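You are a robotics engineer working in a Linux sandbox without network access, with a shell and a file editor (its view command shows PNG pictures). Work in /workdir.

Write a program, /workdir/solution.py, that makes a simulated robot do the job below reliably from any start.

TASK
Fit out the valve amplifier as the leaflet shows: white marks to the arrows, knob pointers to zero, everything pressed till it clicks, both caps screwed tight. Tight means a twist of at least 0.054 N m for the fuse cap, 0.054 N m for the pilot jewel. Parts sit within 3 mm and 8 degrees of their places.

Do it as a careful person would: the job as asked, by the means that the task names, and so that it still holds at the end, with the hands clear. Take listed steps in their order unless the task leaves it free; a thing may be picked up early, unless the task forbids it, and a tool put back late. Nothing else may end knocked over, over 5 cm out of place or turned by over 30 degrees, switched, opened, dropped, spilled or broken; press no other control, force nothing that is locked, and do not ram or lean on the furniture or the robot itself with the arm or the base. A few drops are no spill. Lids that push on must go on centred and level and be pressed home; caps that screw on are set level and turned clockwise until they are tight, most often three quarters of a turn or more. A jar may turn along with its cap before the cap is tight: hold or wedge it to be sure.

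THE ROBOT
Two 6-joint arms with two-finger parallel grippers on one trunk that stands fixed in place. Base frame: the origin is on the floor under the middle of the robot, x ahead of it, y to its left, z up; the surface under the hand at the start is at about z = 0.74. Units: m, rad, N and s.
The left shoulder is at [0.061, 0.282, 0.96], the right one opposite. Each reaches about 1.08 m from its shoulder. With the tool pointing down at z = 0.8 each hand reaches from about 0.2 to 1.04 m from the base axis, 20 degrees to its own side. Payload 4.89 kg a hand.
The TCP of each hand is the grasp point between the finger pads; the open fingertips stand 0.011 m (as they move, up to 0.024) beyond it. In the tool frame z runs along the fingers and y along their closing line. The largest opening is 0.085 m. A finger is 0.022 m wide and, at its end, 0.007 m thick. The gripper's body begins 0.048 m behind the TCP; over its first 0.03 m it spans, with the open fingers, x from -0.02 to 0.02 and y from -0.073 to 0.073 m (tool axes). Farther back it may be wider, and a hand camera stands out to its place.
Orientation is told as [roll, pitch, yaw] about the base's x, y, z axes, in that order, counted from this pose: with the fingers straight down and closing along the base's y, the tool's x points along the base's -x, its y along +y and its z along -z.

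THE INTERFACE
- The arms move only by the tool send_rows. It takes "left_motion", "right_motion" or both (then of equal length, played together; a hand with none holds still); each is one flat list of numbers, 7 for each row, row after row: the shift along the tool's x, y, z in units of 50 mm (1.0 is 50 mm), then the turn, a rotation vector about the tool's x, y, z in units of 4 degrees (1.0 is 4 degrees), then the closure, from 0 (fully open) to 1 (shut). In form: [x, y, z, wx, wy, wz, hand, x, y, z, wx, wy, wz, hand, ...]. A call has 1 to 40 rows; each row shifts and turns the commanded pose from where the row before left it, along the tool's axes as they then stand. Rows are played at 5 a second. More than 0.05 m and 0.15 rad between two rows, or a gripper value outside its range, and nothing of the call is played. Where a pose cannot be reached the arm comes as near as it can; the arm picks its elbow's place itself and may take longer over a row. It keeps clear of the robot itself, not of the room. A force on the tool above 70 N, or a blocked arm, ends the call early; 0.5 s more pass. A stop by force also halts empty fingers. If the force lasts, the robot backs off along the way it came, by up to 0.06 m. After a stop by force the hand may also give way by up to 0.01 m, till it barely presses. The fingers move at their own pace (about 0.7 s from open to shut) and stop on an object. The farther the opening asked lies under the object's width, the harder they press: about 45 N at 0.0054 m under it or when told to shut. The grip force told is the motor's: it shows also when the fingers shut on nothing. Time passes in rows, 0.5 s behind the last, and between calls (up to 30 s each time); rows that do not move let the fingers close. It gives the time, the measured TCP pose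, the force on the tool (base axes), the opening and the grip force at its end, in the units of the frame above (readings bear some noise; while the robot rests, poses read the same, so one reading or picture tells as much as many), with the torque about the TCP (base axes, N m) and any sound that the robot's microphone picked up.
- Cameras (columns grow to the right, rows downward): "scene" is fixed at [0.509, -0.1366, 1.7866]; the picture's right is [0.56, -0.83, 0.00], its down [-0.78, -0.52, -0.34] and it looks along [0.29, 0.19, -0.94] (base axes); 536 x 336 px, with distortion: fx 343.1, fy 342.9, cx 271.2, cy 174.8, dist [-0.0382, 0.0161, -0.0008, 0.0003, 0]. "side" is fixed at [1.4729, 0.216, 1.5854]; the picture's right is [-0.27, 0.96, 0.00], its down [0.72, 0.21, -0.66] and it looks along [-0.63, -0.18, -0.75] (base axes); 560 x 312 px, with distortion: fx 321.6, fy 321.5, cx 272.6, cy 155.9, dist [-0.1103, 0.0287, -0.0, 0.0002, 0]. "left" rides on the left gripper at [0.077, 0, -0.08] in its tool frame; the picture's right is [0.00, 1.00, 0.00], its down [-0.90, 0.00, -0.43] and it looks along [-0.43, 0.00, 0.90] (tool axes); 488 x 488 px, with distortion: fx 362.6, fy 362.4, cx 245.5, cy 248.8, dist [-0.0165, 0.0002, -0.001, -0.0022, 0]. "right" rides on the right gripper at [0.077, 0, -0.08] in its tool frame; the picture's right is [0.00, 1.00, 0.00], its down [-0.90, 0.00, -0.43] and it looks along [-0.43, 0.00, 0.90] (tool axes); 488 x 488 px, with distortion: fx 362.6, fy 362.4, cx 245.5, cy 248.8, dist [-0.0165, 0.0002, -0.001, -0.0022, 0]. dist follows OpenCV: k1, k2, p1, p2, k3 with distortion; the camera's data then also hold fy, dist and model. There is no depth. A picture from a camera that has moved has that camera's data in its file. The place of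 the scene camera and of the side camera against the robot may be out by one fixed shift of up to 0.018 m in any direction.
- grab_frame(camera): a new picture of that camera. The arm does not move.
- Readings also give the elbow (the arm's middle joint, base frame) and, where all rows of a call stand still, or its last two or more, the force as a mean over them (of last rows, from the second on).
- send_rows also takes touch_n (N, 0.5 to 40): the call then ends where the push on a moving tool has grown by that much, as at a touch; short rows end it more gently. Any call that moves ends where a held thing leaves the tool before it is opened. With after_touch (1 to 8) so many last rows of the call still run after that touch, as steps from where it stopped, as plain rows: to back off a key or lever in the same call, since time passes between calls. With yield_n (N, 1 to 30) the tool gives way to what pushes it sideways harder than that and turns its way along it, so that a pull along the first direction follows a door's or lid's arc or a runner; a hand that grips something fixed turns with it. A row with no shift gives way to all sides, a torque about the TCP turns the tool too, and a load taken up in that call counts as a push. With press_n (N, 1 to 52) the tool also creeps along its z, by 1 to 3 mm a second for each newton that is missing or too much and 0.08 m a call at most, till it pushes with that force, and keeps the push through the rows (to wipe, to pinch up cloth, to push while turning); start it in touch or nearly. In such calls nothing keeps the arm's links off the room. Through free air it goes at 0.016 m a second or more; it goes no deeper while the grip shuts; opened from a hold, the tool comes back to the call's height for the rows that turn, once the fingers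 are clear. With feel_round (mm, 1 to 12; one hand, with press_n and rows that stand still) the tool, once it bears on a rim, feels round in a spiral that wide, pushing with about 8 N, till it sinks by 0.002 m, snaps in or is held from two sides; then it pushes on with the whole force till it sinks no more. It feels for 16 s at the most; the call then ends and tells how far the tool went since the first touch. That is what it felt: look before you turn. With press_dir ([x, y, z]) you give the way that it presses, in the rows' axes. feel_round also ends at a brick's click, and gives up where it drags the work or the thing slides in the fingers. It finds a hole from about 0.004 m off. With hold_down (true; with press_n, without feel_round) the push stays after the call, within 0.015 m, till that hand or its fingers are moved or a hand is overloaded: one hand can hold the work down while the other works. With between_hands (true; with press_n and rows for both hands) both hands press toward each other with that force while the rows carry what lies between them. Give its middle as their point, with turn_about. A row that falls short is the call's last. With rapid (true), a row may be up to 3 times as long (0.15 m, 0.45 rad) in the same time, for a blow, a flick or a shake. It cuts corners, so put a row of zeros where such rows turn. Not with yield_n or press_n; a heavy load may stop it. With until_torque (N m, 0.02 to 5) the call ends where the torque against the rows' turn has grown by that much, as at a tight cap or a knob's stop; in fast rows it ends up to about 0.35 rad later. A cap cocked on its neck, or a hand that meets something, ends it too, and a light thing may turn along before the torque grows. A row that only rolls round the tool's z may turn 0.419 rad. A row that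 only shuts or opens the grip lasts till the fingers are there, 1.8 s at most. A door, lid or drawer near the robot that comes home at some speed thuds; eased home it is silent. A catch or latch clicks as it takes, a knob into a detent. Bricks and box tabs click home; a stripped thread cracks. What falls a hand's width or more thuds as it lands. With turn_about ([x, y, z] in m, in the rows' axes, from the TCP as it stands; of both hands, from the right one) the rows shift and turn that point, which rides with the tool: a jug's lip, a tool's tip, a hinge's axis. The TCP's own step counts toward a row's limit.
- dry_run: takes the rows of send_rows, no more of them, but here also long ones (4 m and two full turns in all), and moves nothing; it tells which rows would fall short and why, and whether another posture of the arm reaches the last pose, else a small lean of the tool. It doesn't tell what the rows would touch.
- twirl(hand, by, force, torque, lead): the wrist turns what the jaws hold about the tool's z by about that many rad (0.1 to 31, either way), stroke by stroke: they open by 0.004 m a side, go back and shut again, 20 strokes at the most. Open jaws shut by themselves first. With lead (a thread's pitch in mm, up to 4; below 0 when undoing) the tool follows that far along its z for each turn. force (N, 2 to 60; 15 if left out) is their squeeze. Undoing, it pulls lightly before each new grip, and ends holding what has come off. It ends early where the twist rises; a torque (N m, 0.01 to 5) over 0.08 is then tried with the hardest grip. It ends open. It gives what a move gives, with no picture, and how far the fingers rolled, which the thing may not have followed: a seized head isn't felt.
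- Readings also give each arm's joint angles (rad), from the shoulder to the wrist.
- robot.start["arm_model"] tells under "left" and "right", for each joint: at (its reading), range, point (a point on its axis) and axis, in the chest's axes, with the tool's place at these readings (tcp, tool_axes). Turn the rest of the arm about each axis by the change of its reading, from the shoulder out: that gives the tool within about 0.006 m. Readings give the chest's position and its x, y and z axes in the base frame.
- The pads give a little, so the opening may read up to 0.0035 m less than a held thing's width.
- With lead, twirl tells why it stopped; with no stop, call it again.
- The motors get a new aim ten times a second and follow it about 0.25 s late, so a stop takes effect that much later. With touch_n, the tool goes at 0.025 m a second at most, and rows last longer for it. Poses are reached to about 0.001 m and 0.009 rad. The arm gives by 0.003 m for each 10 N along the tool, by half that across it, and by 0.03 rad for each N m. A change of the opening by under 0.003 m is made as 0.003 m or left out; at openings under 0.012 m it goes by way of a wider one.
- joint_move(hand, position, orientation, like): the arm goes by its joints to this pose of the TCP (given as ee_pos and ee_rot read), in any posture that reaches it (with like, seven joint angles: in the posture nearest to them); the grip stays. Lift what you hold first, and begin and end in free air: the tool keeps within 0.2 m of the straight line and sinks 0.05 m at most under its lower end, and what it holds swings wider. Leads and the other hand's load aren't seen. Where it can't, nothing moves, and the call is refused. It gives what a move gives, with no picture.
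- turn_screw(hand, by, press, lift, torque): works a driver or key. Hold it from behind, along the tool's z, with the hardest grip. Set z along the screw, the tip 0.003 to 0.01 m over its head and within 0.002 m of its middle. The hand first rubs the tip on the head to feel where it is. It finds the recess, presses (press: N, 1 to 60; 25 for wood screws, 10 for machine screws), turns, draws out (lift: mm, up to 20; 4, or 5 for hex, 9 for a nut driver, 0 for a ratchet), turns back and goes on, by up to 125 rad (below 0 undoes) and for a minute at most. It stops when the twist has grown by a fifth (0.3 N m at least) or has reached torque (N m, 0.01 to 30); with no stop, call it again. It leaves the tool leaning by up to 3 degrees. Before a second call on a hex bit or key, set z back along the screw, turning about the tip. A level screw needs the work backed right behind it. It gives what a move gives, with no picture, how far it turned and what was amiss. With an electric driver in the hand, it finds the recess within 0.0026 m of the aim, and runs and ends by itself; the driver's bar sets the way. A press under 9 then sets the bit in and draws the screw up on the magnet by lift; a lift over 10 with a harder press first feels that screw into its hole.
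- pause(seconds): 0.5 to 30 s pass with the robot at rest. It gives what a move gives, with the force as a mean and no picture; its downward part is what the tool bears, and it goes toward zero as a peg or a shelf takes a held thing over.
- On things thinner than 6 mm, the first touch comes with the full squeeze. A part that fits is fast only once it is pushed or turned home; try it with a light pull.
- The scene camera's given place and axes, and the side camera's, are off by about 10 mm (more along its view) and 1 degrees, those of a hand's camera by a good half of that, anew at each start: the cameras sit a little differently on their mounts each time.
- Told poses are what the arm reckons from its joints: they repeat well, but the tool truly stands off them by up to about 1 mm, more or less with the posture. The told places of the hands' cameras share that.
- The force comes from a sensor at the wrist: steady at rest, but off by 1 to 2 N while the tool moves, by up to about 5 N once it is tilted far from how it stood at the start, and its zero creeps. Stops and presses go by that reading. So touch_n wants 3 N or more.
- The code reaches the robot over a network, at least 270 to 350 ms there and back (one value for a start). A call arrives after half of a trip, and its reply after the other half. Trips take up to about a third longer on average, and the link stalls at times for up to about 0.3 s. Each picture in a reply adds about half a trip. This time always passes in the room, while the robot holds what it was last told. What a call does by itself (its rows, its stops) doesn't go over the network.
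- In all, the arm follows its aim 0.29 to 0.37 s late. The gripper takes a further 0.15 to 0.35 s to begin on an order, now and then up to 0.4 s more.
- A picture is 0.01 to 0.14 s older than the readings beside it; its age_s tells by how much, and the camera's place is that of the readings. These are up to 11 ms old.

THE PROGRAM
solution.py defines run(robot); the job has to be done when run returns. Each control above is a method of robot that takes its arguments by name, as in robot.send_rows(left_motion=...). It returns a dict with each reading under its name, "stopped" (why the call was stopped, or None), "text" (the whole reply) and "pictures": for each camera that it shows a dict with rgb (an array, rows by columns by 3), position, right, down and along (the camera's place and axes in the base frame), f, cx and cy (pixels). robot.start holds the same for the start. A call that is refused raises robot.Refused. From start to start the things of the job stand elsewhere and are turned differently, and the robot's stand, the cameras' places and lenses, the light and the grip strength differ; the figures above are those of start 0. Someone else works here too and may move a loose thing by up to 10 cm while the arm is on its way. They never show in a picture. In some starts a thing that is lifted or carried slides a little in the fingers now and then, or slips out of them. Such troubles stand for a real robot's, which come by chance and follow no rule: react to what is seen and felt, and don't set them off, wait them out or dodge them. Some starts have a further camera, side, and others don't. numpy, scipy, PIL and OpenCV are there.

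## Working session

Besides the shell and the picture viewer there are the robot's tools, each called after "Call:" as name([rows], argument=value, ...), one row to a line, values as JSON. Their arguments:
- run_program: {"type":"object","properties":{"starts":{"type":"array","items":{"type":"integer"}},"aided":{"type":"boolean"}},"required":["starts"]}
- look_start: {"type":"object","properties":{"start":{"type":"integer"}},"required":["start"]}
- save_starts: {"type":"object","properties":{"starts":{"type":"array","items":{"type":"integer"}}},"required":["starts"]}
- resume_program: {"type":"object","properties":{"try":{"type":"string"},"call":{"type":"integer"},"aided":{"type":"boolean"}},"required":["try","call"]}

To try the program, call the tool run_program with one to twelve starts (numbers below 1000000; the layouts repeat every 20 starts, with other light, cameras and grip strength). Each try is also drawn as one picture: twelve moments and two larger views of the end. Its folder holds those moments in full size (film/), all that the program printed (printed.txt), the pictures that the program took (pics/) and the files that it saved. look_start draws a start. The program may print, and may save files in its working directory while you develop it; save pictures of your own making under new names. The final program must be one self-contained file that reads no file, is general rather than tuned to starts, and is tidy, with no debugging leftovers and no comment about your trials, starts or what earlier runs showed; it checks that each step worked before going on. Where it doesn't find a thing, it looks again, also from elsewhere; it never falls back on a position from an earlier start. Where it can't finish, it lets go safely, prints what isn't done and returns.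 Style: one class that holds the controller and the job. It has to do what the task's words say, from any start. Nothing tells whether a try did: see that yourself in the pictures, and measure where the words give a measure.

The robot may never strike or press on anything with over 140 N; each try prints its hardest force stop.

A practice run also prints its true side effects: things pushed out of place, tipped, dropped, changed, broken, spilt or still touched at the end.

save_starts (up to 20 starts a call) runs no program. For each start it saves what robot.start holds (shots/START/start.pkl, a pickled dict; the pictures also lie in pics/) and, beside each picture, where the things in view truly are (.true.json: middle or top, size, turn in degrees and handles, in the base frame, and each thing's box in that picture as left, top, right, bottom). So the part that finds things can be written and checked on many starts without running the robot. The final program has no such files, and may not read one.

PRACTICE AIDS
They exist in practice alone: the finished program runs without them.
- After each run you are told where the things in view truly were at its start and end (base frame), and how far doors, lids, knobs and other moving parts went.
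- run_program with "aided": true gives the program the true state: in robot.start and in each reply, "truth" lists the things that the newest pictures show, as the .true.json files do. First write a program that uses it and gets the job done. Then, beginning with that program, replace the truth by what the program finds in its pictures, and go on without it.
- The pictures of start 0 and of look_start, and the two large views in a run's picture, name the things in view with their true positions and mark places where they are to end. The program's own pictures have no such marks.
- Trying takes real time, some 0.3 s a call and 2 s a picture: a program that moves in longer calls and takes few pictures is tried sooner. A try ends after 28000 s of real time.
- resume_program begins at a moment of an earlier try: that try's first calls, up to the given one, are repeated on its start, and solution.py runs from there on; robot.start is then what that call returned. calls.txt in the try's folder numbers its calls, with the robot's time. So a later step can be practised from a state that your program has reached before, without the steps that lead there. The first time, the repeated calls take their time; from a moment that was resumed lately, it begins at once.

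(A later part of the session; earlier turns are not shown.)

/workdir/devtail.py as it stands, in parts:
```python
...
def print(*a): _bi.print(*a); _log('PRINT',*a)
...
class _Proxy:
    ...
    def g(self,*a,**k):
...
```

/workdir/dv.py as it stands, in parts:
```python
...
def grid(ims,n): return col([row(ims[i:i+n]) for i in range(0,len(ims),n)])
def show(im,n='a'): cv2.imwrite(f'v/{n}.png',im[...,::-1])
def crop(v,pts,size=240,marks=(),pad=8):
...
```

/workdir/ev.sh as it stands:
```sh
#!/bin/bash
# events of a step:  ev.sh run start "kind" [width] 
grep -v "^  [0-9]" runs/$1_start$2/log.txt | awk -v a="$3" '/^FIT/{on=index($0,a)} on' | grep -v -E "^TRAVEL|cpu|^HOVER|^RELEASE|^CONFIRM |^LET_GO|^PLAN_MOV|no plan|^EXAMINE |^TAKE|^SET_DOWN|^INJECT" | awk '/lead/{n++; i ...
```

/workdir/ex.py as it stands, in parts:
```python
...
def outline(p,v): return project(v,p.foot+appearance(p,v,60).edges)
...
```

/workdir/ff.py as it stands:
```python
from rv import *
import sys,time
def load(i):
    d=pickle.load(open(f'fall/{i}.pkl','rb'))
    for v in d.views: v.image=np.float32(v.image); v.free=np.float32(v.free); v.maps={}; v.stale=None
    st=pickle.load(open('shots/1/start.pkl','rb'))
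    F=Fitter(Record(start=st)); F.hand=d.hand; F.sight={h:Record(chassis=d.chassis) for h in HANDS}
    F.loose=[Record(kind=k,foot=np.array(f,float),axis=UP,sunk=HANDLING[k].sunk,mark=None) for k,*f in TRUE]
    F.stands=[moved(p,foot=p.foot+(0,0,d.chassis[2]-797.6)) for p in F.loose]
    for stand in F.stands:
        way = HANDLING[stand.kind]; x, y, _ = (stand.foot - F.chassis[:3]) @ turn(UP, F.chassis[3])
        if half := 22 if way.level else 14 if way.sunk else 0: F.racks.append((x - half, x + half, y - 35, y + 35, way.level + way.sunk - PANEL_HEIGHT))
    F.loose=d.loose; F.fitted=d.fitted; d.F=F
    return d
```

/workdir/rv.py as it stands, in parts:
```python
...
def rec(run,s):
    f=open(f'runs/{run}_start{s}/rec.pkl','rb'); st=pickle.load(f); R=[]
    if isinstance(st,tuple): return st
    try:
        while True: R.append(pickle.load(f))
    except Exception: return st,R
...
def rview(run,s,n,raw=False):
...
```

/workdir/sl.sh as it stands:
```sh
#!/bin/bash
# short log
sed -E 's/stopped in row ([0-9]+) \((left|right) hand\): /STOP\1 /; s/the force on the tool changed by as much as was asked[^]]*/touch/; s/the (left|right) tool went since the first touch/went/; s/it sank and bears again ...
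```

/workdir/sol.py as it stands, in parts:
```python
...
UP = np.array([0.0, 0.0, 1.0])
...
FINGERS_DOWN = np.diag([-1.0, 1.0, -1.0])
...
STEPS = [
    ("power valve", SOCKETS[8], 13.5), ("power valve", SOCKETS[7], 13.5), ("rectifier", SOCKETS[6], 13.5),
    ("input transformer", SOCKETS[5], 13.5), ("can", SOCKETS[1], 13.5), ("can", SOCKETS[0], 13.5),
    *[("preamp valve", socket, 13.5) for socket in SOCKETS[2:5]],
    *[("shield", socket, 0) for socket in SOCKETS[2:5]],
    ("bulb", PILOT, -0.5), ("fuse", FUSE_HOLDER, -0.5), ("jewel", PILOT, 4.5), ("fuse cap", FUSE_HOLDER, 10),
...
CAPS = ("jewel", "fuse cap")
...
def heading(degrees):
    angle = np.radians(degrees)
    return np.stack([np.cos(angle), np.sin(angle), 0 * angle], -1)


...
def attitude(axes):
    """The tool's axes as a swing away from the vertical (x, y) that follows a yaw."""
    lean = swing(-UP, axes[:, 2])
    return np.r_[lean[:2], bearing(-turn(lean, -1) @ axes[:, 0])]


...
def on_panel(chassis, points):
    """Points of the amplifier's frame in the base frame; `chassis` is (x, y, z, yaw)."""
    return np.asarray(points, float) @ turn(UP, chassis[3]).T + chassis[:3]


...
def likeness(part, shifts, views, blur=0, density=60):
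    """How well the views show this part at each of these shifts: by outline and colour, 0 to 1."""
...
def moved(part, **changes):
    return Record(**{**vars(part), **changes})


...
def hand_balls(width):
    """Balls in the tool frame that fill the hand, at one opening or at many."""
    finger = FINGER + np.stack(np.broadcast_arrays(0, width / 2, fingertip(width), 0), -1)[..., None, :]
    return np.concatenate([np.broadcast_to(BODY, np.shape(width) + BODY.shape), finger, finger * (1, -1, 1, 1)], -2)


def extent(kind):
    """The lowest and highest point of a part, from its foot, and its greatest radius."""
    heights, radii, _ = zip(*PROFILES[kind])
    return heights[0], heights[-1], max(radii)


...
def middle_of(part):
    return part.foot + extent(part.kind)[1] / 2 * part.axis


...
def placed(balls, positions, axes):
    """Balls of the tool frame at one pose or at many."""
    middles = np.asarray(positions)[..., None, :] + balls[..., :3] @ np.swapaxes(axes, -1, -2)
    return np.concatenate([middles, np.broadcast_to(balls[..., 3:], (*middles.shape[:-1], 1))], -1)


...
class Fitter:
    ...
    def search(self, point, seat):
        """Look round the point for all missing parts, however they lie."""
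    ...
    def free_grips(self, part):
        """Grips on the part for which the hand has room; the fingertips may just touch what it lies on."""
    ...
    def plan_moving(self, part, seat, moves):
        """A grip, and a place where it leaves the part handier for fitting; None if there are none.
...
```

```bash
cd /workdir; F='grep -v -E "^FOLLOW|chassis|missing|^SEARCH|^FIT| lead"'; ./ev.sh 023 0 "FIT fuse (" 135 | eval $F | head -36; echo ======; ./ev.sh 023 10 "FIT fuse (" 135 | eval $F | head -20;  echo ======; ./ev.sh 023 12 "FIT fuse (" 135 | eval $F | head -50
```

```text
CHK <fuse [759.1 334.2 748.4] ax[0 0 100] m- s0.31> T[-1.1 0.8 0.9] m-180.0 tilt 0
CHK <fuse [759 334.7 748.4] ax[0 0 100] m- s0.33> T[-1 0.3 0.8] m-180.0 tilt 0
!!: the fuse slipped out of the fingers.
EXD <fuse [744.5 334.8 785.2] ax[49.3 1.3 -87 ] m- s0.29> T[-0.3 -0 -0.5] m-180.0 tilt 29
 plan [765.4 330.8 791.5] [11.2 38.4 -7 ] w6 <fuse [691.5 182.4 751.4] ax[-57.4 -81.9 -0 ] m- s0.28> [-17.5 12.3 -125 ]
CHK <fuse [744.8 334.7 785.2] ax[49.3 1.3 -87 ] m- s0.28> T[-0.5 0.1 -0.5] m-180.0 tilt 29
CHK <fuse [744.8 334.4 785.2] ax[49.3 1.3 -87 ] m- s0.09> T[-0.6 0.4 -0.5] m-180.0 tilt 29
INSPECT <fuse [691.8 182.9 757.6] ax[-57.3 -82 0.2] m- s0.19> tool [13.3 0.1 19.3] T[0.2 0.1 0.4] m55.0 tilt 89
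EXD <fuse [673 157.2 752.3] ax[58 81.4 -0.9] m- s0.29> T[-1.1 -0.1 -0.1] m55.0 tilt 90
 plan [691.3 191.2 773.7] [-38.3 14.4 50.2] w6 <fuse [759.1 334.4 748.3] ax[0 0 100] m- s0.29> [-14.3 -49.2 -16.1]
CHK <fuse [673.3 157.2 752.3] ax[58 81.4 -0.9] m- s0.37> T[-1.4 -0 -0.1] m55.0 tilt 90
!!: the fingers met something on their way to the fuse.
EXD <fuse [673.2 157 752.7] ax[57 82 -4.7] m- s0.29> T[-0.2 0.1 0.1] m55.0 tilt 90
 plan [679.2 165.8 773.9] [-0 -0.2 -124.8] w6 <fuse [691.5 156.5 751.4] ax[-57.4 81.9 0 ] m- s0.27> [2.3 1.6 -55 ]
CHK <fuse [673.3 157.8 752.7] ax[57 82 -4.7] m- s0.19> T[-0.3 -0.7 0 ] m55.0 tilt 90
CHK <fuse [672.9 157.1 752.5] ax[57 82 -4.7] m- s0.19> T[0.1 -0 0.2] m55.0 tilt 90
INSPECT <fuse [692.6 156.3 759.3] ax[-57.4 81.9 0 ] m- s0.08> tool [-12.1 0.4 20.2] T[-0.6 -0.2 -0.3] m125.0 tilt 88
EXD <fuse [674.3 183.1 752.4] ax[57.3 -82 -2.1] m- s0.32> T[-0.3 -0.2 -0.1] m125.0 tilt 90
 plan [680.1 174.9 773.8] [-0.2 0.1 124.9] w6 <fuse [691.5 182.4 751.4] ax[-57.4 -81.9 -0 ] m- s0.32> [-1.1 0.8 55 ]
CHK <fuse [675 182.3 752.5] ax[57.3 -82 -2.1] m- s0.24> T[-1 0.6 -0.1] m125.0 tilt 90
CHK <fuse [674.3 183.2 752.3] ax[57.3 -82 -2.1] m- s0.19> T[-0.4 -0.3 0 ] m125.0 tilt 90
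INSPECT <fuse [692.7 183.9 759.6] ax[-57.5 -81.8 0.1] m- s0.16> tool [-12 -0.5 19.8] T[-0.7 0 -1.6] m55.0 tilt 91
EXD <fuse [672.6 156.4 752.5] ax[56 82.7 -5.2] m- s0.31> T[-0.4 -0.4 0.3] m54.0 tilt 90
 plan [677.9 164.2 773.7] [-0 0 55.9] w6 <fuse [691.5 156.5 751.4] ax[-57.4 81.9 0 ] m- s0.31> [2.4 1.7 125 ]
CHK <fuse [673.1 156.2 752.6] ax[56 82.7 -5.2] m- s0.30> T[-0.9 -0.2 0.2] m54.0 tilt 90
CHK <fuse [672.7 156.1 752.4] ax[56 82.7 -5.2] m- s0.17> T[-0.5 -0.2 0.4] m54.0 tilt 90
INSPECT <fuse [691.7 156.6 758.4] ax[-57.1 82.1 -0.1] m- s0.08> tool [10.1 -0.1 21.1] T[0.2 0.4 0.6] m125.0 tilt 87
EXD <fuse [673.7 182.9 752.2] ax[57.5 -81.8 2.6] m- s0.32> T[-0.8 -0 -0.6] m125.0 tilt 90
 plan [689.7 148.9 774.1] [46.3 17 -46.9] w6 <fuse [759.1 334.4 748.3] ax[0 0 100] m- s0.32> [-20.7 -35.9 -29.9]
CHK <fuse [673.7 182.5 752 ] ax[57.5 -81.8 2.6] m- s0.31> T[-0.8 0.4 -0.4] m125.0 tilt 90
!!: the fingers met something on their way to the fuse.
EXD <fuse [673.4 182.8 752.5] ax[58.7 -80.9 1.1] m- s0.31> T[-0.7 -0.1 -0.6] m125.0 tilt 90
 plan [678.3 175.4 774.7] [3.1 1.2 -54 ] w6 <fuse [691.5 182.4 751.4] ax[-57.4 -81.9 -0 ] m- s0.29> [3.2 -2.2 -125 ]
CHK <fuse [673.5 182.9 752.5] ax[58.7 -80.9 1.1] m- s0.39> T[-0.7 -0.2 -0.7] m125.0 tilt 90
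CHK <fuse [673.2 182.8 752.5] ax[58.7 -80.9 1.1] m- s0.33> T[-0.4 -0 -0.6] m125.0 tilt 90
INSPECT <fuse [692.3 181.2 758.6] ax[-57.4 -81.9 0.5] m- s0.27> tool [6.6 0.7 22.7] T[-1.2 -0.3 -0.7] m55.0 tilt 90
======
CHK <fuse [756.6 335.4 748.1] ax[0 0 100] m- s0.30> T[1.4 -0.4 1.1] m-180.0 tilt 0
CHK <fuse [757.1 335.2 748.2] ax[0 0 100] m- s0.33> T[0.9 -0.2 1.1] m-180.0 tilt 0
INSPECT <fuse [765.7 170.3 816.1] ax[0.1 -0 100 ] m- s0.21> tool [3.1 -0.1 48.3] T[4.3 -0.3 2.2] m-180.0 tilt 1
INSPECT <fuse [763 170.4 814 ] ax[-0 0 100] m- s0.07> tool [8.2 0 51.6] T[9 -0.4 6.3] m-180.0 tilt 1
INSPECT <fuse [764.5 170.5 815.6] ax[0.1 -0 100 ] m- s0.06> tool [11.1 0.3 53.3] T[12.5 -0.5 7.7] m-180.0 tilt 1
!!: the fuse is not in its seat.
EXD <fuse [780.1 170.1 828.2] ax[0 0 -100] m- s0.24> T[0.9 -1.1 0.5] m-180.0 tilt 0
DRAG <fuse [780.1 170.1 828.2] ax[0 0 -100] m- s0.17>
EXD <fuse [778.5 202.9 799.1] ax[6.1 -99.8 -0.3] m- s0.21> T[0.5 -0.1 1 ] m94.0 tilt 90
 plan [778.8 198.7 820.8] [0.2 -0 93.5] w6 <fuse [689.9 183 750.7] ax[-57.4 -81.9 -0 ] m- s0.21> [0 -0 55]
CHK <fuse [778.2 202.6 799.1] ax[6.1 -99.8 -0.3] m- s0.19> T[0.8 0.1 1 ] m94.0 tilt 90
CHK <fuse [778.2 203.2 799.2] ax[6.1 -99.8 -0.3] m- s0.17> T[0.9 -0.5 0.9] m94.0 tilt 90
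INSPECT <fuse [688.8 182.9 758.1] ax[-57 -82.1 0.4] m- s0.09> tool [-4.4 0.6 22.5] T[0.2 -1 0.8] m90.0 tilt 89
EXD <fuse [689 182.8 752.1] ax[-55.6 -83 -4.9] m- s0.20> T[0.8 -0.8 0.7] m55.0 tilt 90
 plan [667.6 150.1 770.7] [44.9 -28.8 -124.5] w6 <fuse [756.7 335.4 748 ] ax[0 0 100] m- s0.20> [28 -27.8 45.2]
CHK <fuse [689.3 182.9 752 ] ax[-55.6 -83 -4.9] m- s0.28> T[0.5 -0.9 0.8] m55.0 tilt 90
CHK <fuse [689.2 182.8 751.8] ax[-55.6 -83 -4.9] m- s0.32> T[0.6 -0.8 0.9] m55.0 tilt 90
INSPECT <fuse [755.6 335.6 764.4] ax[-0.5 -0.4 100 ] m- s0.14> tool [8.8 0.9 44.6] T[0.5 -1.6 1.9] m167.0 tilt 176
EXD <fuse [757.5 335.4 747.8] ax[0 0 100] m- s0.23> T[0.5 -0.4 1.4] m167.0 tilt 180
CHK <fuse [757.1 335.9 747.8] ax[0 0 100] m- s0.26> T[0.9 -0.9 1.4] m167.0 tilt 180
======
CHK <fuse [757.6 335.3 748.3] ax[0 0 100] m- s0.29> T[0.4 -0.3 0.9] m-180.0 tilt 0
CHK <fuse [757.7 335.2 748.4] ax[0 0 100] m- s0.36> T[0.3 -0.2 0.9] m-180.0 tilt 0
!!: the fuse slipped out of the fingers.
EXD <fuse [767 215.9 799.1] ax[16.1 -98.6 4.9] m- s0.28> T[0.4 -0.4 0.2] m99.0 tilt 90
 plan [769 183.8 822.7] [34.3 -1.7 102.2] w6 <fuse [757.6 335.4 748.3] ax[0 0 100] m- s0.32> [52.6 -10.9 -101.7]
CHK <fuse [767.3 216.2 799.1] ax[16.1 -98.6 4.9] m- s0.17> T[0.1 -0.7 0.2] m99.0 tilt 90
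!!: the fuse is no longer where it was.
EXD <fuse [767.2 216 799.4] ax[15.7 -98.7 3.7] m- s0.28> T[0.3 -0.4 0 ] m99.0 tilt 90
 plan [769.9 176.8 823.2] [47.3 0.9 -76.8] w6 <fuse [757.6 335.4 748.3] ax[0 0 100] m- s0.27> [9.5 -40 13.3]
CHK <fuse [767.2 216.1 799.3] ax[15.7 -98.7 3.7] m- s0.21> T[0.3 -0.5 0.1] m99.0 tilt 90
!!: the fingers met something on their way to the fuse.
EXD <fuse [767.1 215.9 799.4] ax[15.5 -98.7 4.6] m- s0.29> T[0.4 -0.4 -0.1] m99.0 tilt 90
 plan [770.6 180.2 821.3] [46.5 2.9 -78.3] w6 <fuse [757.6 335.4 748.3] ax[0 0 100] m- s0.27> [30.7 -27.1 48.6]
CHK <fuse [766.8 216 799.4] ax[15.5 -98.7 4.6] m- s0.19> T[0.7 -0.4 -0.1] m99.0 tilt 90
CHK <fuse [767 216.1 799.2] ax[15.5 -98.7 4.6] m- s0.29> T[0.6 -0.5 0.1] m99.0 tilt 90
INSPECT <fuse [757.3 335.7 766.5] ax[0.4 0.2 100 ] m- s0.27> tool [6.7 0 41.9] T[-1.3 0.3 0.8] m-62.0 tilt 5
!!: the fuse slipped out of the fingers.
EXD <fuse [798.6 360.9 750.6] ax[9 -99.5 3.3] m- s0.28> T[0 -0.3 0.8] m94.0 tilt 90
 plan [798.8 326.3 774.2] [38.7 -2.5 -82.1] w6 <fuse [757.6 335.4 748.3] ax[0 0 100] m- s0.26> [-29.4 -40.3 -36.1]
CHK <fuse [797.3 360.7 750.6] ax[9 -99.5 3.3] m- s0.24> T[1.3 -0 0.8] m94.0 tilt 90
CHK <fuse [798.8 361.5 750.7] ax[9 -99.5 3.3] m- s0.31> T[-0.2 -0.8 0.8] m94.0 tilt 90
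!!: the fuse slipped out of the fingers.
EXD <fuse [762.2 340.9 762.7] ax[18.4 -98.3 0.7] m- s0.32> T[-0.1 -0.4 0.2] m102.0 tilt 90
 plan [769.7 304.8 784.4] [35.7 8.4 -80 ] w6 <fuse [757.6 335.4 748.3] ax[0 0 100] m- s0.31> [-9.4 -52.1 -10.2]
CHK <fuse [762.1 340.9 762.6] ax[18.4 -98.3 0.7] m- s0.29> T[-0 -0.5 0.3] m102.0 tilt 90
CHK <fuse [761.6 341.4 762.5] ax[18.4 -98.3 0.7] m- s0.36> T[0.5 -1 0.4] m101.0 tilt 90
INSPECT <fuse [757.5 335.5 766.5] ax[0.3 0.1 100 ] m- s0.12> tool [14.7 0 40.3] T[-0.5 0.5 -0.3] m99.0 tilt 179
EXD <fuse [757.6 335.6 748.5] ax[0 0 100] m- s0.23> T[0.4 -0.6 0.8] m99.0 tilt 180
CHK <fuse [757.6 335.6 748.5] ax[0 0 100] m- s0.35> T[0.4 -0.6 0.8] m99.0 tilt 180
CHK <fuse [757.3 335.4 748.5] ax[0 0 100] m- s0.41> T[0.7 -0.4 0.8] m99.0 tilt 180
INSPECT <fuse [765.9 170.9 815.5] ax[0 -0 100] m- s0.23> tool [3.1 -0.1 47.6] T[3.1 0.1 1.8] m99.0 tilt 179
INSPECT <fuse [764.1 170.5 814.6] ax[0 -0 100] m- s0.06> tool [7.6 -0.5 50.3] T[7.9 0.5 4.7] m98.0 tilt 179
INSPECT <fuse [765.4 170.3 815.8] ax[0 -0 100] m- s0.07> tool [10.7 -0.9 52 ] T[10.6 0.7 7.4] m98.0 tilt 179
!!: the fuse is not in its seat.
EXD <fuse [781.2 171.3 796.9] ax[0 0 100] m- s0.20> T[0.8 -0.3 0.4] m94.0 tilt 180
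CHK <fuse [787.8 171.8 797 ] ax[0 0 100] m- s0.13> T[-5.8 -0.8 0.2] m94.0 tilt 180
CHK <fuse [785.9 171.8 797.1] ax[0 0 100] m- s0.11> T[-3.9 -0.8 0.2] m94.0 tilt 180
INSPECT <fuse [764.1 170.6 814.4] ax[0 -0 100] m- s0.59> tool [5.7 0 49.9] T[-1.1 -0.6 3.8] m94.0 tilt 179
INSPECT <fuse [766 169.4 816.4] ax[0 -0 100] m- s0.31> tool [8.2 0.3 51.3] T[2 -0.4 4.8] m93.0 tilt 179
INSPECT <fuse [770.6 170.2 818.6] ax[0 -0 100] m- s0.44> tool [5.6 0.1 49.9] T[-0.6 -0.2 3.6] m93.0 tilt 179
CONFIRMED <fuse [770 170.7 796.7] ax[-3 -0.9 100 ] m- s0.36> [1.5 0.6 0.1] T[0.4 -0.6 0.5] m93.0 tilt 180
```

```bash
cd /workdir; cat > t33.py <<'E'
# true in-hand movement between grip and first inspect, for upright takes
import re,glob,numpy as np,collections
from sol import *
np.set_printoptions(precision=1,suppress=True)
def vec(s): return np.array(s.split(),float)
out=collections.defaultdict(list)
for f in sorted(glob.glob('runs/01[89]_*/log.txt')+glob.glob('runs/02[13]_*/log.txt')):
    pose=None; chk=None; grip=None; k=0
    for l in open(f):
        m=re.search(r'^\s+(\d+) t=.*p=\[([^\]]+)\] r=\[([^\]]+)\]',l)
        if m:
            n=int(m[1]); pose=vec(m[2]),Rotation.from_euler('xyz',vec(m[3]),degrees=True).as_matrix()@FINGERS_DOWN
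            if chk is not None and grip is None: grip=pose
        m=re.search(r'^(CHECKED|INSPECT) <([a-z ]+) \[([^\]]+)\] ax\[([^\]]+)\] m\S+ s([\d.]+)>.*d\[([^\]]+)\] mark \S+ tilt (\d+)',l)
        if not m: continue
        lo,hi,_=extent(m[2]); c=vec(m[3])+vec(m[4])/100*(lo+hi)/2; t=c+vec(m[6])
        if m[1]=='CHECKED': chk=(c,t,vec(m[4])[2]); grip=None; k=0
        elif chk and chk[2]>99.9 and k==0 and np.linalg.norm(vec(m[6]))<20:
            k=1; loc=lambda p,q:(p-q[0])@q[1]
            true=(loc(t,pose)-loc(chk[1],grip))@pose[1].T; est=(loc(c,pose)-loc(chk[0],grip))@pose[1].T
            out[m[2].split()[-1] if m[2]!='preamp valve' else 'preamp'].append((true,est,int(m[7]),float(m[5]),f[5:-8],n+1))
for k,v in out.items():
    T=np.array([x[0] for x in v]);E=np.array([x[1] for x in v]); still=np.linalg.norm(T,axis=1)<2
    print(k,len(v),'still: err mean',(E-T)[still].mean(0),'sd',(E-T)[still].std(0),'max',abs(E-T)[still].max(0))
    for x in v:
        if np.linalg.norm(x[0])>=2 or np.linalg.norm(x[1]-x[0])>3 or 4<x[2]<170: print('    ',*x)
E
python t33.py
```

```text
valve 66 still: err mean [-0.2  0.3 -0.5] sd [0.6 0.4 0.5] max [1.9 0.9 1.8]
     [0.3 1.8 0.8] [0.3 1.9 0. ] 0 0.32 018_start5 101
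     [-2.3  0.6  0.3] [-0.   1.8 -1.2] 0 0.31 018_start5 193
rectifier 30 still: err mean [-0.2  0.3 -0.2] sd [0.6 0.4 0.4] max [2.  1.3 1.2]
transformer 29 still: err mean [-0.   0.2 -0.2] sd [0.5 0.5 0.4] max [0.9 1.4 0.8]
     [0.5 2.4 0. ] [-0.1  1.6  0.3] 0 0.41 018_start5 310
     [ 0.6 -2.   0.5] [ 0.3 -1.1  0.2] 0 0.39 021_start202 195
can 56 still: err mean [-0.2  0.3 -0.3] sd [0.4 0.5 0.4] max [1.6 1.3 1.2]
preamp 81 still: err mean [-0.3  0.1  0.3] sd [0.6 0.4 0.5] max [1.8 1.  1.9]
     [ 0.  -1.8 -1. ] [-1.  -0.7 -0.1] 0 0.3 019_start0 625
     [ 0.7 -2.5 -0.3] [ 0.7 -1.4  0.1] 0 0.28 021_start205 302
shield 78 still: err mean [-0.1  0.2 -0.4] sd [0.5 0.4 0.3] max [1.8 1.2 1.1]
     [ 0.1 -2.   0.2] [ 0.1 -1.   0.2] 0 0.53 018_start0 379
     [-1.6 -0.5  1.6] [ 0.4 -0.1  0.4] 0 0.54 018_start2 321
     [ 0.1 -1.8  1.1] [ 0.2 -1.   0.4] 0 0.56 018_start3 440
     [ 0.3 -0.9 -3.3] [-2.9 -0.4 -2.9] 1 0.54 021_start200 375
     [ 0.2 -1.6 -4. ] [-2.7 -0.9 -2.5] 1 0.39 021_start204 351
bulb 26 still: err mean [ 0.4  0.1 -0. ] sd [0.5 0.5 0.4] max [1.3 1.3 0.9]
fuse 23 still: err mean [-1.7  0.4 -1. ] sd [1.3 0.5 1. ] max [3.5 1.8 3.6]
     [ 0.1 -0.8  0.3] [-2.5 -0.2 -1.7] 0 0.23 018_start3 530
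     [ 0.6  0.2 -0.1] [-2.3  0.2 -1.7] 0 0.21 019_start3 520
     [ 0.3 -0.6 -0.2] [-2.5 -0.5 -1.8] 1 0.17 019_start9 606
     [1.  1.  0.5] [-2.1  0.4 -1.3] 0 0.16 021_start200 419
     [ 0.6 -1.2 -0.7] [-2.9 -0.3 -1.8] 0 0.14 021_start201 430
     [ 0.6 -0.7  0.2] [-2.4 -0.1 -1.7] 1 0.23 021_start202 617
     [-0.5  0.4  0.3] [-2.6  0.9 -1.8] 0 0.15 021_start203 597
     [ 0.5 -1.5  0.6] [-2.1  0.3 -1.5] 1 0.13 021_start206 434
     [ 0.5 -0.7  0.4] [-2.3 -0.2 -1.8] 0 0.15 021_start207 428
     [ 0.6  0.3 -0.6] [-2.8  0.4 -1.7] 1 0.21 023_start10 695
     [-0.4  0.4  0.3] [-3.2  0.2 -3.3] 179 0.59 023_start12 903
jewel 23 still: err mean [-0.3  0.4  0.2] sd [0.5 0.5 0.4] max [1.3 1.6 1.1]
     [ 0.9 -0.1 -3.4] [-1.1 -0.5 -0.6] 0 0.22 018_start3 595
cap 20 still: err mean [-0.2  0.3 -0.3] sd [0.5 0.4 0.3] max [0.9 0.9 1. ]
     [ 0.4 -1.9  2.4] [ 1.3 -0.8  1.1] 0 0.43 021_start202 688
     [0.8 0.6 2.5] [1.7 0.3 1.1] 0 0.43 021_start204 463
knob 34 still: err mean [ 0.   0.4 -0.1] sd [0.5 0.5 0.4] max [1.2 1.5 0.9]
     [-0.7 -0.8  1.8] [ 0.6 -0.7  1.1] 0 0.19 021_start206 545
```

```bash
cd /workdir; cat > t34.py <<'E'
from ex import *
ims=[]
for run,s,n in (('021',200,419),('021',201,430),('021',207,428),('023',10,695)):
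    v=rview(run,s,n); t=[t for t in v.truth if 'fuse' in t['name'] and 'cap' not in t['name']][0]
    p=Record(kind='fuse',foot=v.tcp+v.tool@(0,0,46.5),axis=UP,sunk=-99,mark=None)
    box=[middle_of(p)+d*24 for d in np.vstack([np.eye(3),-np.eye(3)])]
    ims+=[crop(v,box,300),crop(v,box,300,[(outline(p,v),(255,0,255))])]
    print([round(float(x),2) for x in likeness(p,np.outer(np.arange(-8,5),UP),[v])])
    rec.cache_clear()
show(grid(ims,4))
E
OMP_NUM_THREADS=1 python t34.py
```

```text
[0.02, 0.03, 0.06, 0.09, 0.12, 0.08, 0.02, 0.03, 0.03, 0.16, 0.23, 0.18, 0.03]
[0.05, 0.09, 0.14, 0.15, 0.1, 0.03, 0.03, 0.21, 0.4, 0.33, 0.19, 0.03, 0.02]
[0.03, 0.03, 0.07, 0.1, 0.08, 0.04, 0.02, 0.01, 0.12, 0.22, 0.18, 0.08, 0.03]
[0.13, 0.14, 0.16, 0.11, 0.06, 0.05, 0.2, 0.39, 0.3, 0.2, 0.09, 0.03, 0.11]
```

View /workdir/v/a.png

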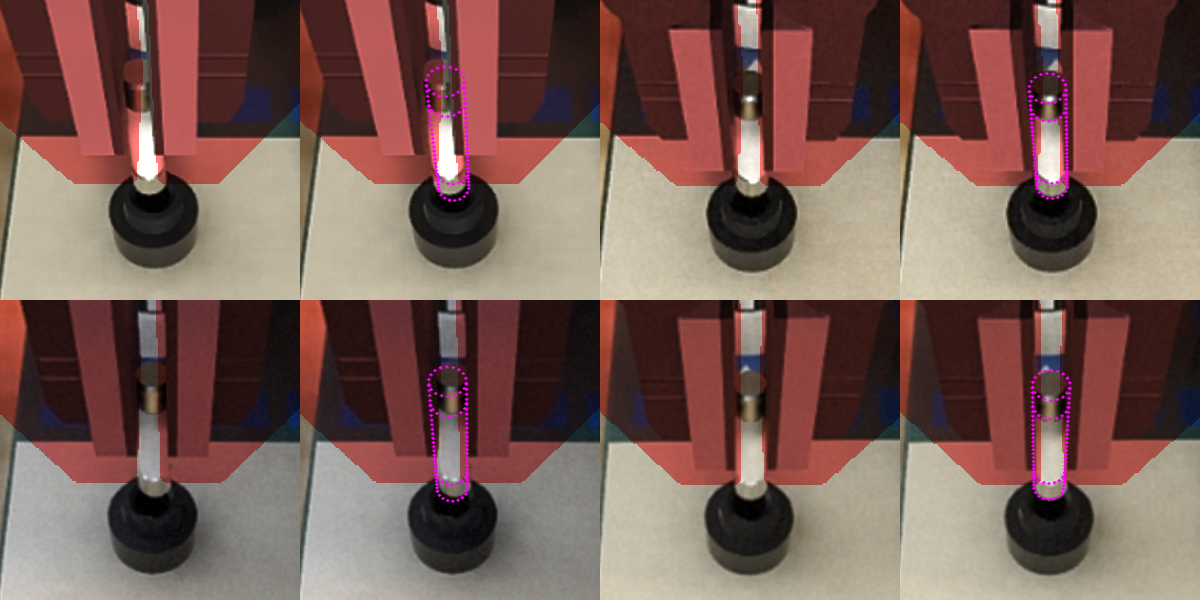

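```bash
cd /workdir; cat > t35.py <<'E'
import re,glob,numpy as np
from sol import *
np.set_printoptions(precision=1,suppress=True)
def vec(s): return np.array(s.split(),float)
for f in sorted(glob.glob('runs/02[13]_*/log.txt')):
    L=open(f).read().split('\n'); plan=None
    for i,l in enumerate(L):
        m=re.search(r'plan \[([^\]]+)\] \[([^\]]+)\] w(\d+) <([a-z ]+)',l)
        if m: plan=m
        if "'touch_n': 6" in l and plan:
            m=re.search(r'p=\[([^\]]+)\] r=\[([^\]]+)\]',l); p=vec(m[1]); ax=Rotation.from_euler('xyz',vec(m[2]),degrees=True).as_matrix()@FINGERS_DOWN
            w=float(re.search(r'w=([\d.]+)',l)[1]); b=placed(hand_balls(w),p,ax); b0=placed(hand_balls(w),vec(plan[1]),ax)
            if 'stopped' in l or plan[4] in('fuse ','bulb '): print(f[9:-8],l.split()[0],plan[4][:6],'lean',int(np.hypot(*vec(plan[2])[:2])),'dz %.1f'%(p-vec(plan[1]))[2],'low %.1f planned %.1f'%((b[:,2]-b[:,3]).min(),(b0[:,2]-b0[:,3]).min()),'STOP' if 'stopped' in l else '','MET' if 'met some' in L[i+1] else '')
            plan=None
E
python t35.py; F='grep -v -E "^FOLLOW|chassis|missing|^SEARCH|^FIT| lead"'; ./ev.sh 023 5 "FIT input" 135 | eval $F | head -16;  ./ev.sh 023 5 "FIT can" 135 | eval $F | head -22
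```

```text
start202 315 can  lean 46 dz 7.2 low 780.5 planned 773.3 STOP MET
start0 567 fuse  lean 40 dz 0.0 low 765.1 planned 765.1  
start0 598 fuse  lean 40 dz 5.4 low 751.9 planned 746.5 STOP MET
start0 647 fuse  lean 0 dz -0.2 low 749.7 planned 749.9  
start0 677 fuse  lean 0 dz -0.4 low 749.4 planned 749.8  
start0 709 fuse  lean 0 dz -0.3 low 749.4 planned 749.7  
start0 741 fuse  lean 49 dz 8.2 low 755.9 planned 747.7 STOP MET
start0 790 fuse  lean 3 dz 0.0 low 750.0 planned 750.0  
start0 826 fuse  lean 38 dz 1.7 low 749.8 planned 748.1 STOP 
start0 873 fuse  lean 46 dz 6.2 low 753.0 planned 746.8 STOP MET
start0 924 fuse  lean 0 dz -0.2 low 749.6 planned 749.8  
start0 955 fuse  lean 38 dz 3.1 low 749.6 planned 746.5 STOP MET
start0 1011 fuse  lean 0 dz 0.2 low 750.0 planned 749.8  
start0 1043 fuse  lean 41 dz 4.7 low 752.3 planned 747.6 STOP MET
start0 1090 fuse  lean 0 dz 0.7 low 750.7 planned 750.0  
start0 1121 fuse  lean 0 dz 0.2 low 750.0 planned 749.8  
start10 782 fuse  lean 0 dz 0.2 low 797.0 planned 796.8  
start10 814 fuse  lean 53 dz 1.5 low 749.3 planned 747.8  
start12 585 fuse  lean 34 dz 1.9 low 797.2 planned 795.3 STOP 
start12 631 fuse  lean 47 dz 3.0 low 800.4 planned 797.4 STOP MET
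start12 681 fuse  lean 46 dz 1.2 low 797.2 planned 796.0  
start12 736 fuse  lean 38 dz 1.6 low 749.4 planned 747.8 STOP 
start12 789 fuse  lean 36 dz 1.2 low 759.8 planned 758.6  
start5 378 input  lean 61 dz 9.3 low 782.8 planned 773.5 STOP MET
start5 426 input  lean 61 dz 12.5 low 780.6 planned 768.1 STOP MET
start5 530 can  lean 44 dz 2.7 low 768.5 planned 765.8 STOP MET
start5 864 can  lean 44 dz 8.6 low 781.6 planned 773.0 STOP MET
CHK < [842.1 335.6 765.5] ax[0 0 100] m173.9 s0.37> T[-2.1 -0.6 -1.5] m174.0 tilt 0
CHK < [842 335.7 765.9] ax[0 0 100] m174.0 s0.40> T[-2 -0.7 -1.9] m174.0 tilt 0
!!: the slipped out of the fingers.
EXD < [833.1 213 799.3] ax[23.7 88.2 -40.8] m- s0.38> T[-0.8 -1.1 -0.8] m45.0 tilt 114
EXD <can [840.8 297.3 783.4] ax[-7 99.8 -0.2] m-175.9 s0.49> T[-1.2 -1 -1.3] m94.0 tilt 90
 plan [839.8 244.4 796.9] [-61 7.6 73.8] w34 < [926.1 335.9 765.7] ax[0 0 100] m- s0.38> [-50.7 -15.9 -72.6]
CHK < [832.7 213.7 799 ] ax[23.7 88.2 -40.8] m- s0.40> T[-0.5 -1.8 -0.5] m45.0 tilt 114
!!: the fingers met something on their way to the .
EXD < [833.1 213.1 799.4] ax[23.4 88.2 -40.9] m- s0.38> T[-0.9 -1.2 -0.9] m45.0 tilt 114
 plan [841.6 250 791.7] [-60.8 7.2 74 ] w34 < [841.3 265.9 765.5] ax[0 0 100] m- s0.38> [-50.3 18.1 -109.8]
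CHK < [833.1 213.7 799.2] ax[23.4 88.2 -40.9] m- s0.41> T[-0.9 -1.8 -0.7] m45.0 tilt 114
!!: the fingers met something on their way to the .
EXD < [833.4 213.1 799.4] ax[22.9 88.2 -41.1] m- s0.39> T[-1.1 -1.2 -0.9] m45.0 tilt 114
 plan [844.5 245.7 801.5] [-50.8 22.8 76 ] w34 < [926.1 335.9 765.7] ax[0 0 100] m- s0.39> [-59.3 1.8 -91.7]
CHK < [833.4 213.4 799.2] ax[22.9 88.2 -41.1] m- s0.38> T[-1.1 -1.5 -0.7] m45.0 tilt 114
CHK < [833.2 213.6 798.9] ax[22.9 88.2 -41.1] m- s0.27> T[-0.9 -1.7 -0.3] m45.0 tilt 114
 plan [832.7 350.1 796.5] [-41.2 -18 -93 ] w34 <can [841.7 336 765.4] ax[0 0 100] m- s0.48> [48.3 -3.2 -93.8]
CHK <can [840.3 297.6 783.4] ax[-7 99.8 -0.2] m-6.7 s0.09> T[-0.7 -1.3 -1.3] m94.0 tilt 90
!!: the fingers met something on their way to the can.
EXD <can [840.6 297.4 782.4] ax[-7.1 99.7 1.5] m-176.0 s0.50> T[-1 -1.1 -0.8] m94.0 tilt 90
 plan [838.6 358.5 796.5] [-41.5 5.2 -82 ] w34 <can [841.7 336 765.4] ax[0 0 100] m- s0.47> [44.9 17.8 -68.4]
!!: the can is no longer where it was.
EXD <can [840.8 297.5 782.8] ax[-7.5 99.7 0.7] m-175.8 s0.50> T[-1.1 -1.2 -1 ] m94.0 tilt 90
 plan [835.8 334.2 796.8] [-37.7 -10.7 -89 ] w34 <can [841.7 336 765.4] ax[0 0 100] m- s0.47> [51 -5.9 -96.6]
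CHK <can [840.4 296.6 782.9] ax[-7.5 99.7 0.7] m3.8 s0.12> T[-0.7 -0.3 -1.1] m94.0 tilt 90
!!: the can is no longer where it was.
EXD <can [840.6 297.4 783.3] ax[-6.8 99.8 -1.4] m-176.0 s0.49> T[-1 -1.1 -1 ] m94.0 tilt 90
 plan [834.8 335.4 796.6] [-34.8 -13.8 -90.1] w34 <can [841.7 336 765.4] ax[0 0 100] m- s0.48> [55.3 -1.7 -91.7]
CHK <can [840.3 296.4 783.1] ax[-6.8 99.8 -1.4] m-176.0 s0.21> T[-0.8 -0.1 -0.8] m94.0 tilt 90
!!: the can is no longer where it was.
EXD <can [840.6 297.4 783.3] ax[-7 99.7 -1 ] m-175.9 s0.50> T[-1 -1.1 -1 ] m94.0 tilt 90
 plan [836.3 361.2 793.7] [-41.9 -2.3 -85.7] w34 <can [841.7 336 765.4] ax[0 0 100] m- s0.49> [47.5 10.7 -77.3]
!!: the can is no longer where it was.
EXD <can [840.8 297.4 782.7] ax[-7.3 99.7 1.5] m-175.9 s0.49> T[-1.1 -1.1 -1 ] m94.0 tilt 90
 plan [838.1 348.1 797.9] [-43 0.3 -84 ] w34 <can [841.7 336 765.4] ax[0 0 100] m- s0.47> [46.2 4.1 -84.9]
!!: the can is no longer where it was.
EXD <can [840.5 297.4 782.4] ax[-7 99.7 1.7] m-176.1 s0.49> T[-0.9 -1.1 -0.8] m94.0 tilt 90
 plan [835.6 349.1 793 ] [-32.3 -8.9 -88.3] w34 <can [841.7 336 765.4] ax[0 0 100] m- s0.47> [56.2 -1.5 -91.5]
```

```bash
cd /workdir; cat > t36.py <<'E'
from ff import *
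d=load(33); F=d.F; F.hand='left'; F.fitted=[Record(kind=k,foot=on_panel(F.chassis,(*p,h)),axis=UP,sunk=0,mark=None) for k,p,h in STEPS[:13]]
F.loose=[moved(q) for q in F.stands if q.kind in CAPS]; base=F.loose
print(F.board)
for kind,dz in (('fuse',3),('fuse',2.2),('fuse',3.8),('bulb',5)):
  for ax in (55,125):
    a=heading(float(ax)); p=Record(kind=kind,foot=np.array([682,170,F.board+dz])-15*a,axis=a,sunk=0,mark=None); F.loose=base+[p]
    t=time.time(); g=F.free_grips(p); along=np.degrees(np.arcsin(-g.axes[:,:,2]@a)); ok=along>30
    r=F.plan_moving(p,Record(mark=None),1)
    print(kind,dz,ax,len(g.cost),ok.sum(),g.cost[ok].min(initial=99).round(),g.cost.min().round(),'stand' if r.place.axis[2]>.9 else 'flat',attitude(r.axes),attitude(r.place.tool),round(time.time()-t))
E
OMP_NUM_THREADS=1 python t36.py
```

```text
749.1349414398953
fuse 3 55 4012 28 -99.0 -146.0 flat [-3.65  2.35 54.99] [ -3.56  -2.49 125.  ] 20
fuse 3 125 3901 74 -112.0 -147.0 stand [-47.28 -33.73 124.55] [ 19.61 -25.19  37.91] 19
fuse 2.2 55 2856 18 -92.0 -136.0 flat [ 1.2  -0.71 55.  ] [  1.14   0.8  125.  ] 17
fuse 2.2 125 2738 38 -98.0 -135.0 stand [-49.3  -31.19 127.42] [ 13.63 -28.69  25.42] 18
fuse 3.8 55 5495 59 -119.0 -158.0 stand [-42.94  13.35  48.41] [-13.37 -45.78 -16.29] 19
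fuse 3.8 125 5462 163 -119.0 -158.0 stand [-33.1  -22.29 -54.68] [-28.76  41.03  35.03] 18
bulb 5 55 7565 92 -139.0 -164.0 stand [ -42.62   11.92 -131.77] [-33.45 -35.58 136.77] 18
bulb 5 125 7526 256 -141.0 -164.0 stand [-37.82 -26.25 -54.9 ] [-34.32  27.49  51.3 ] 17
```

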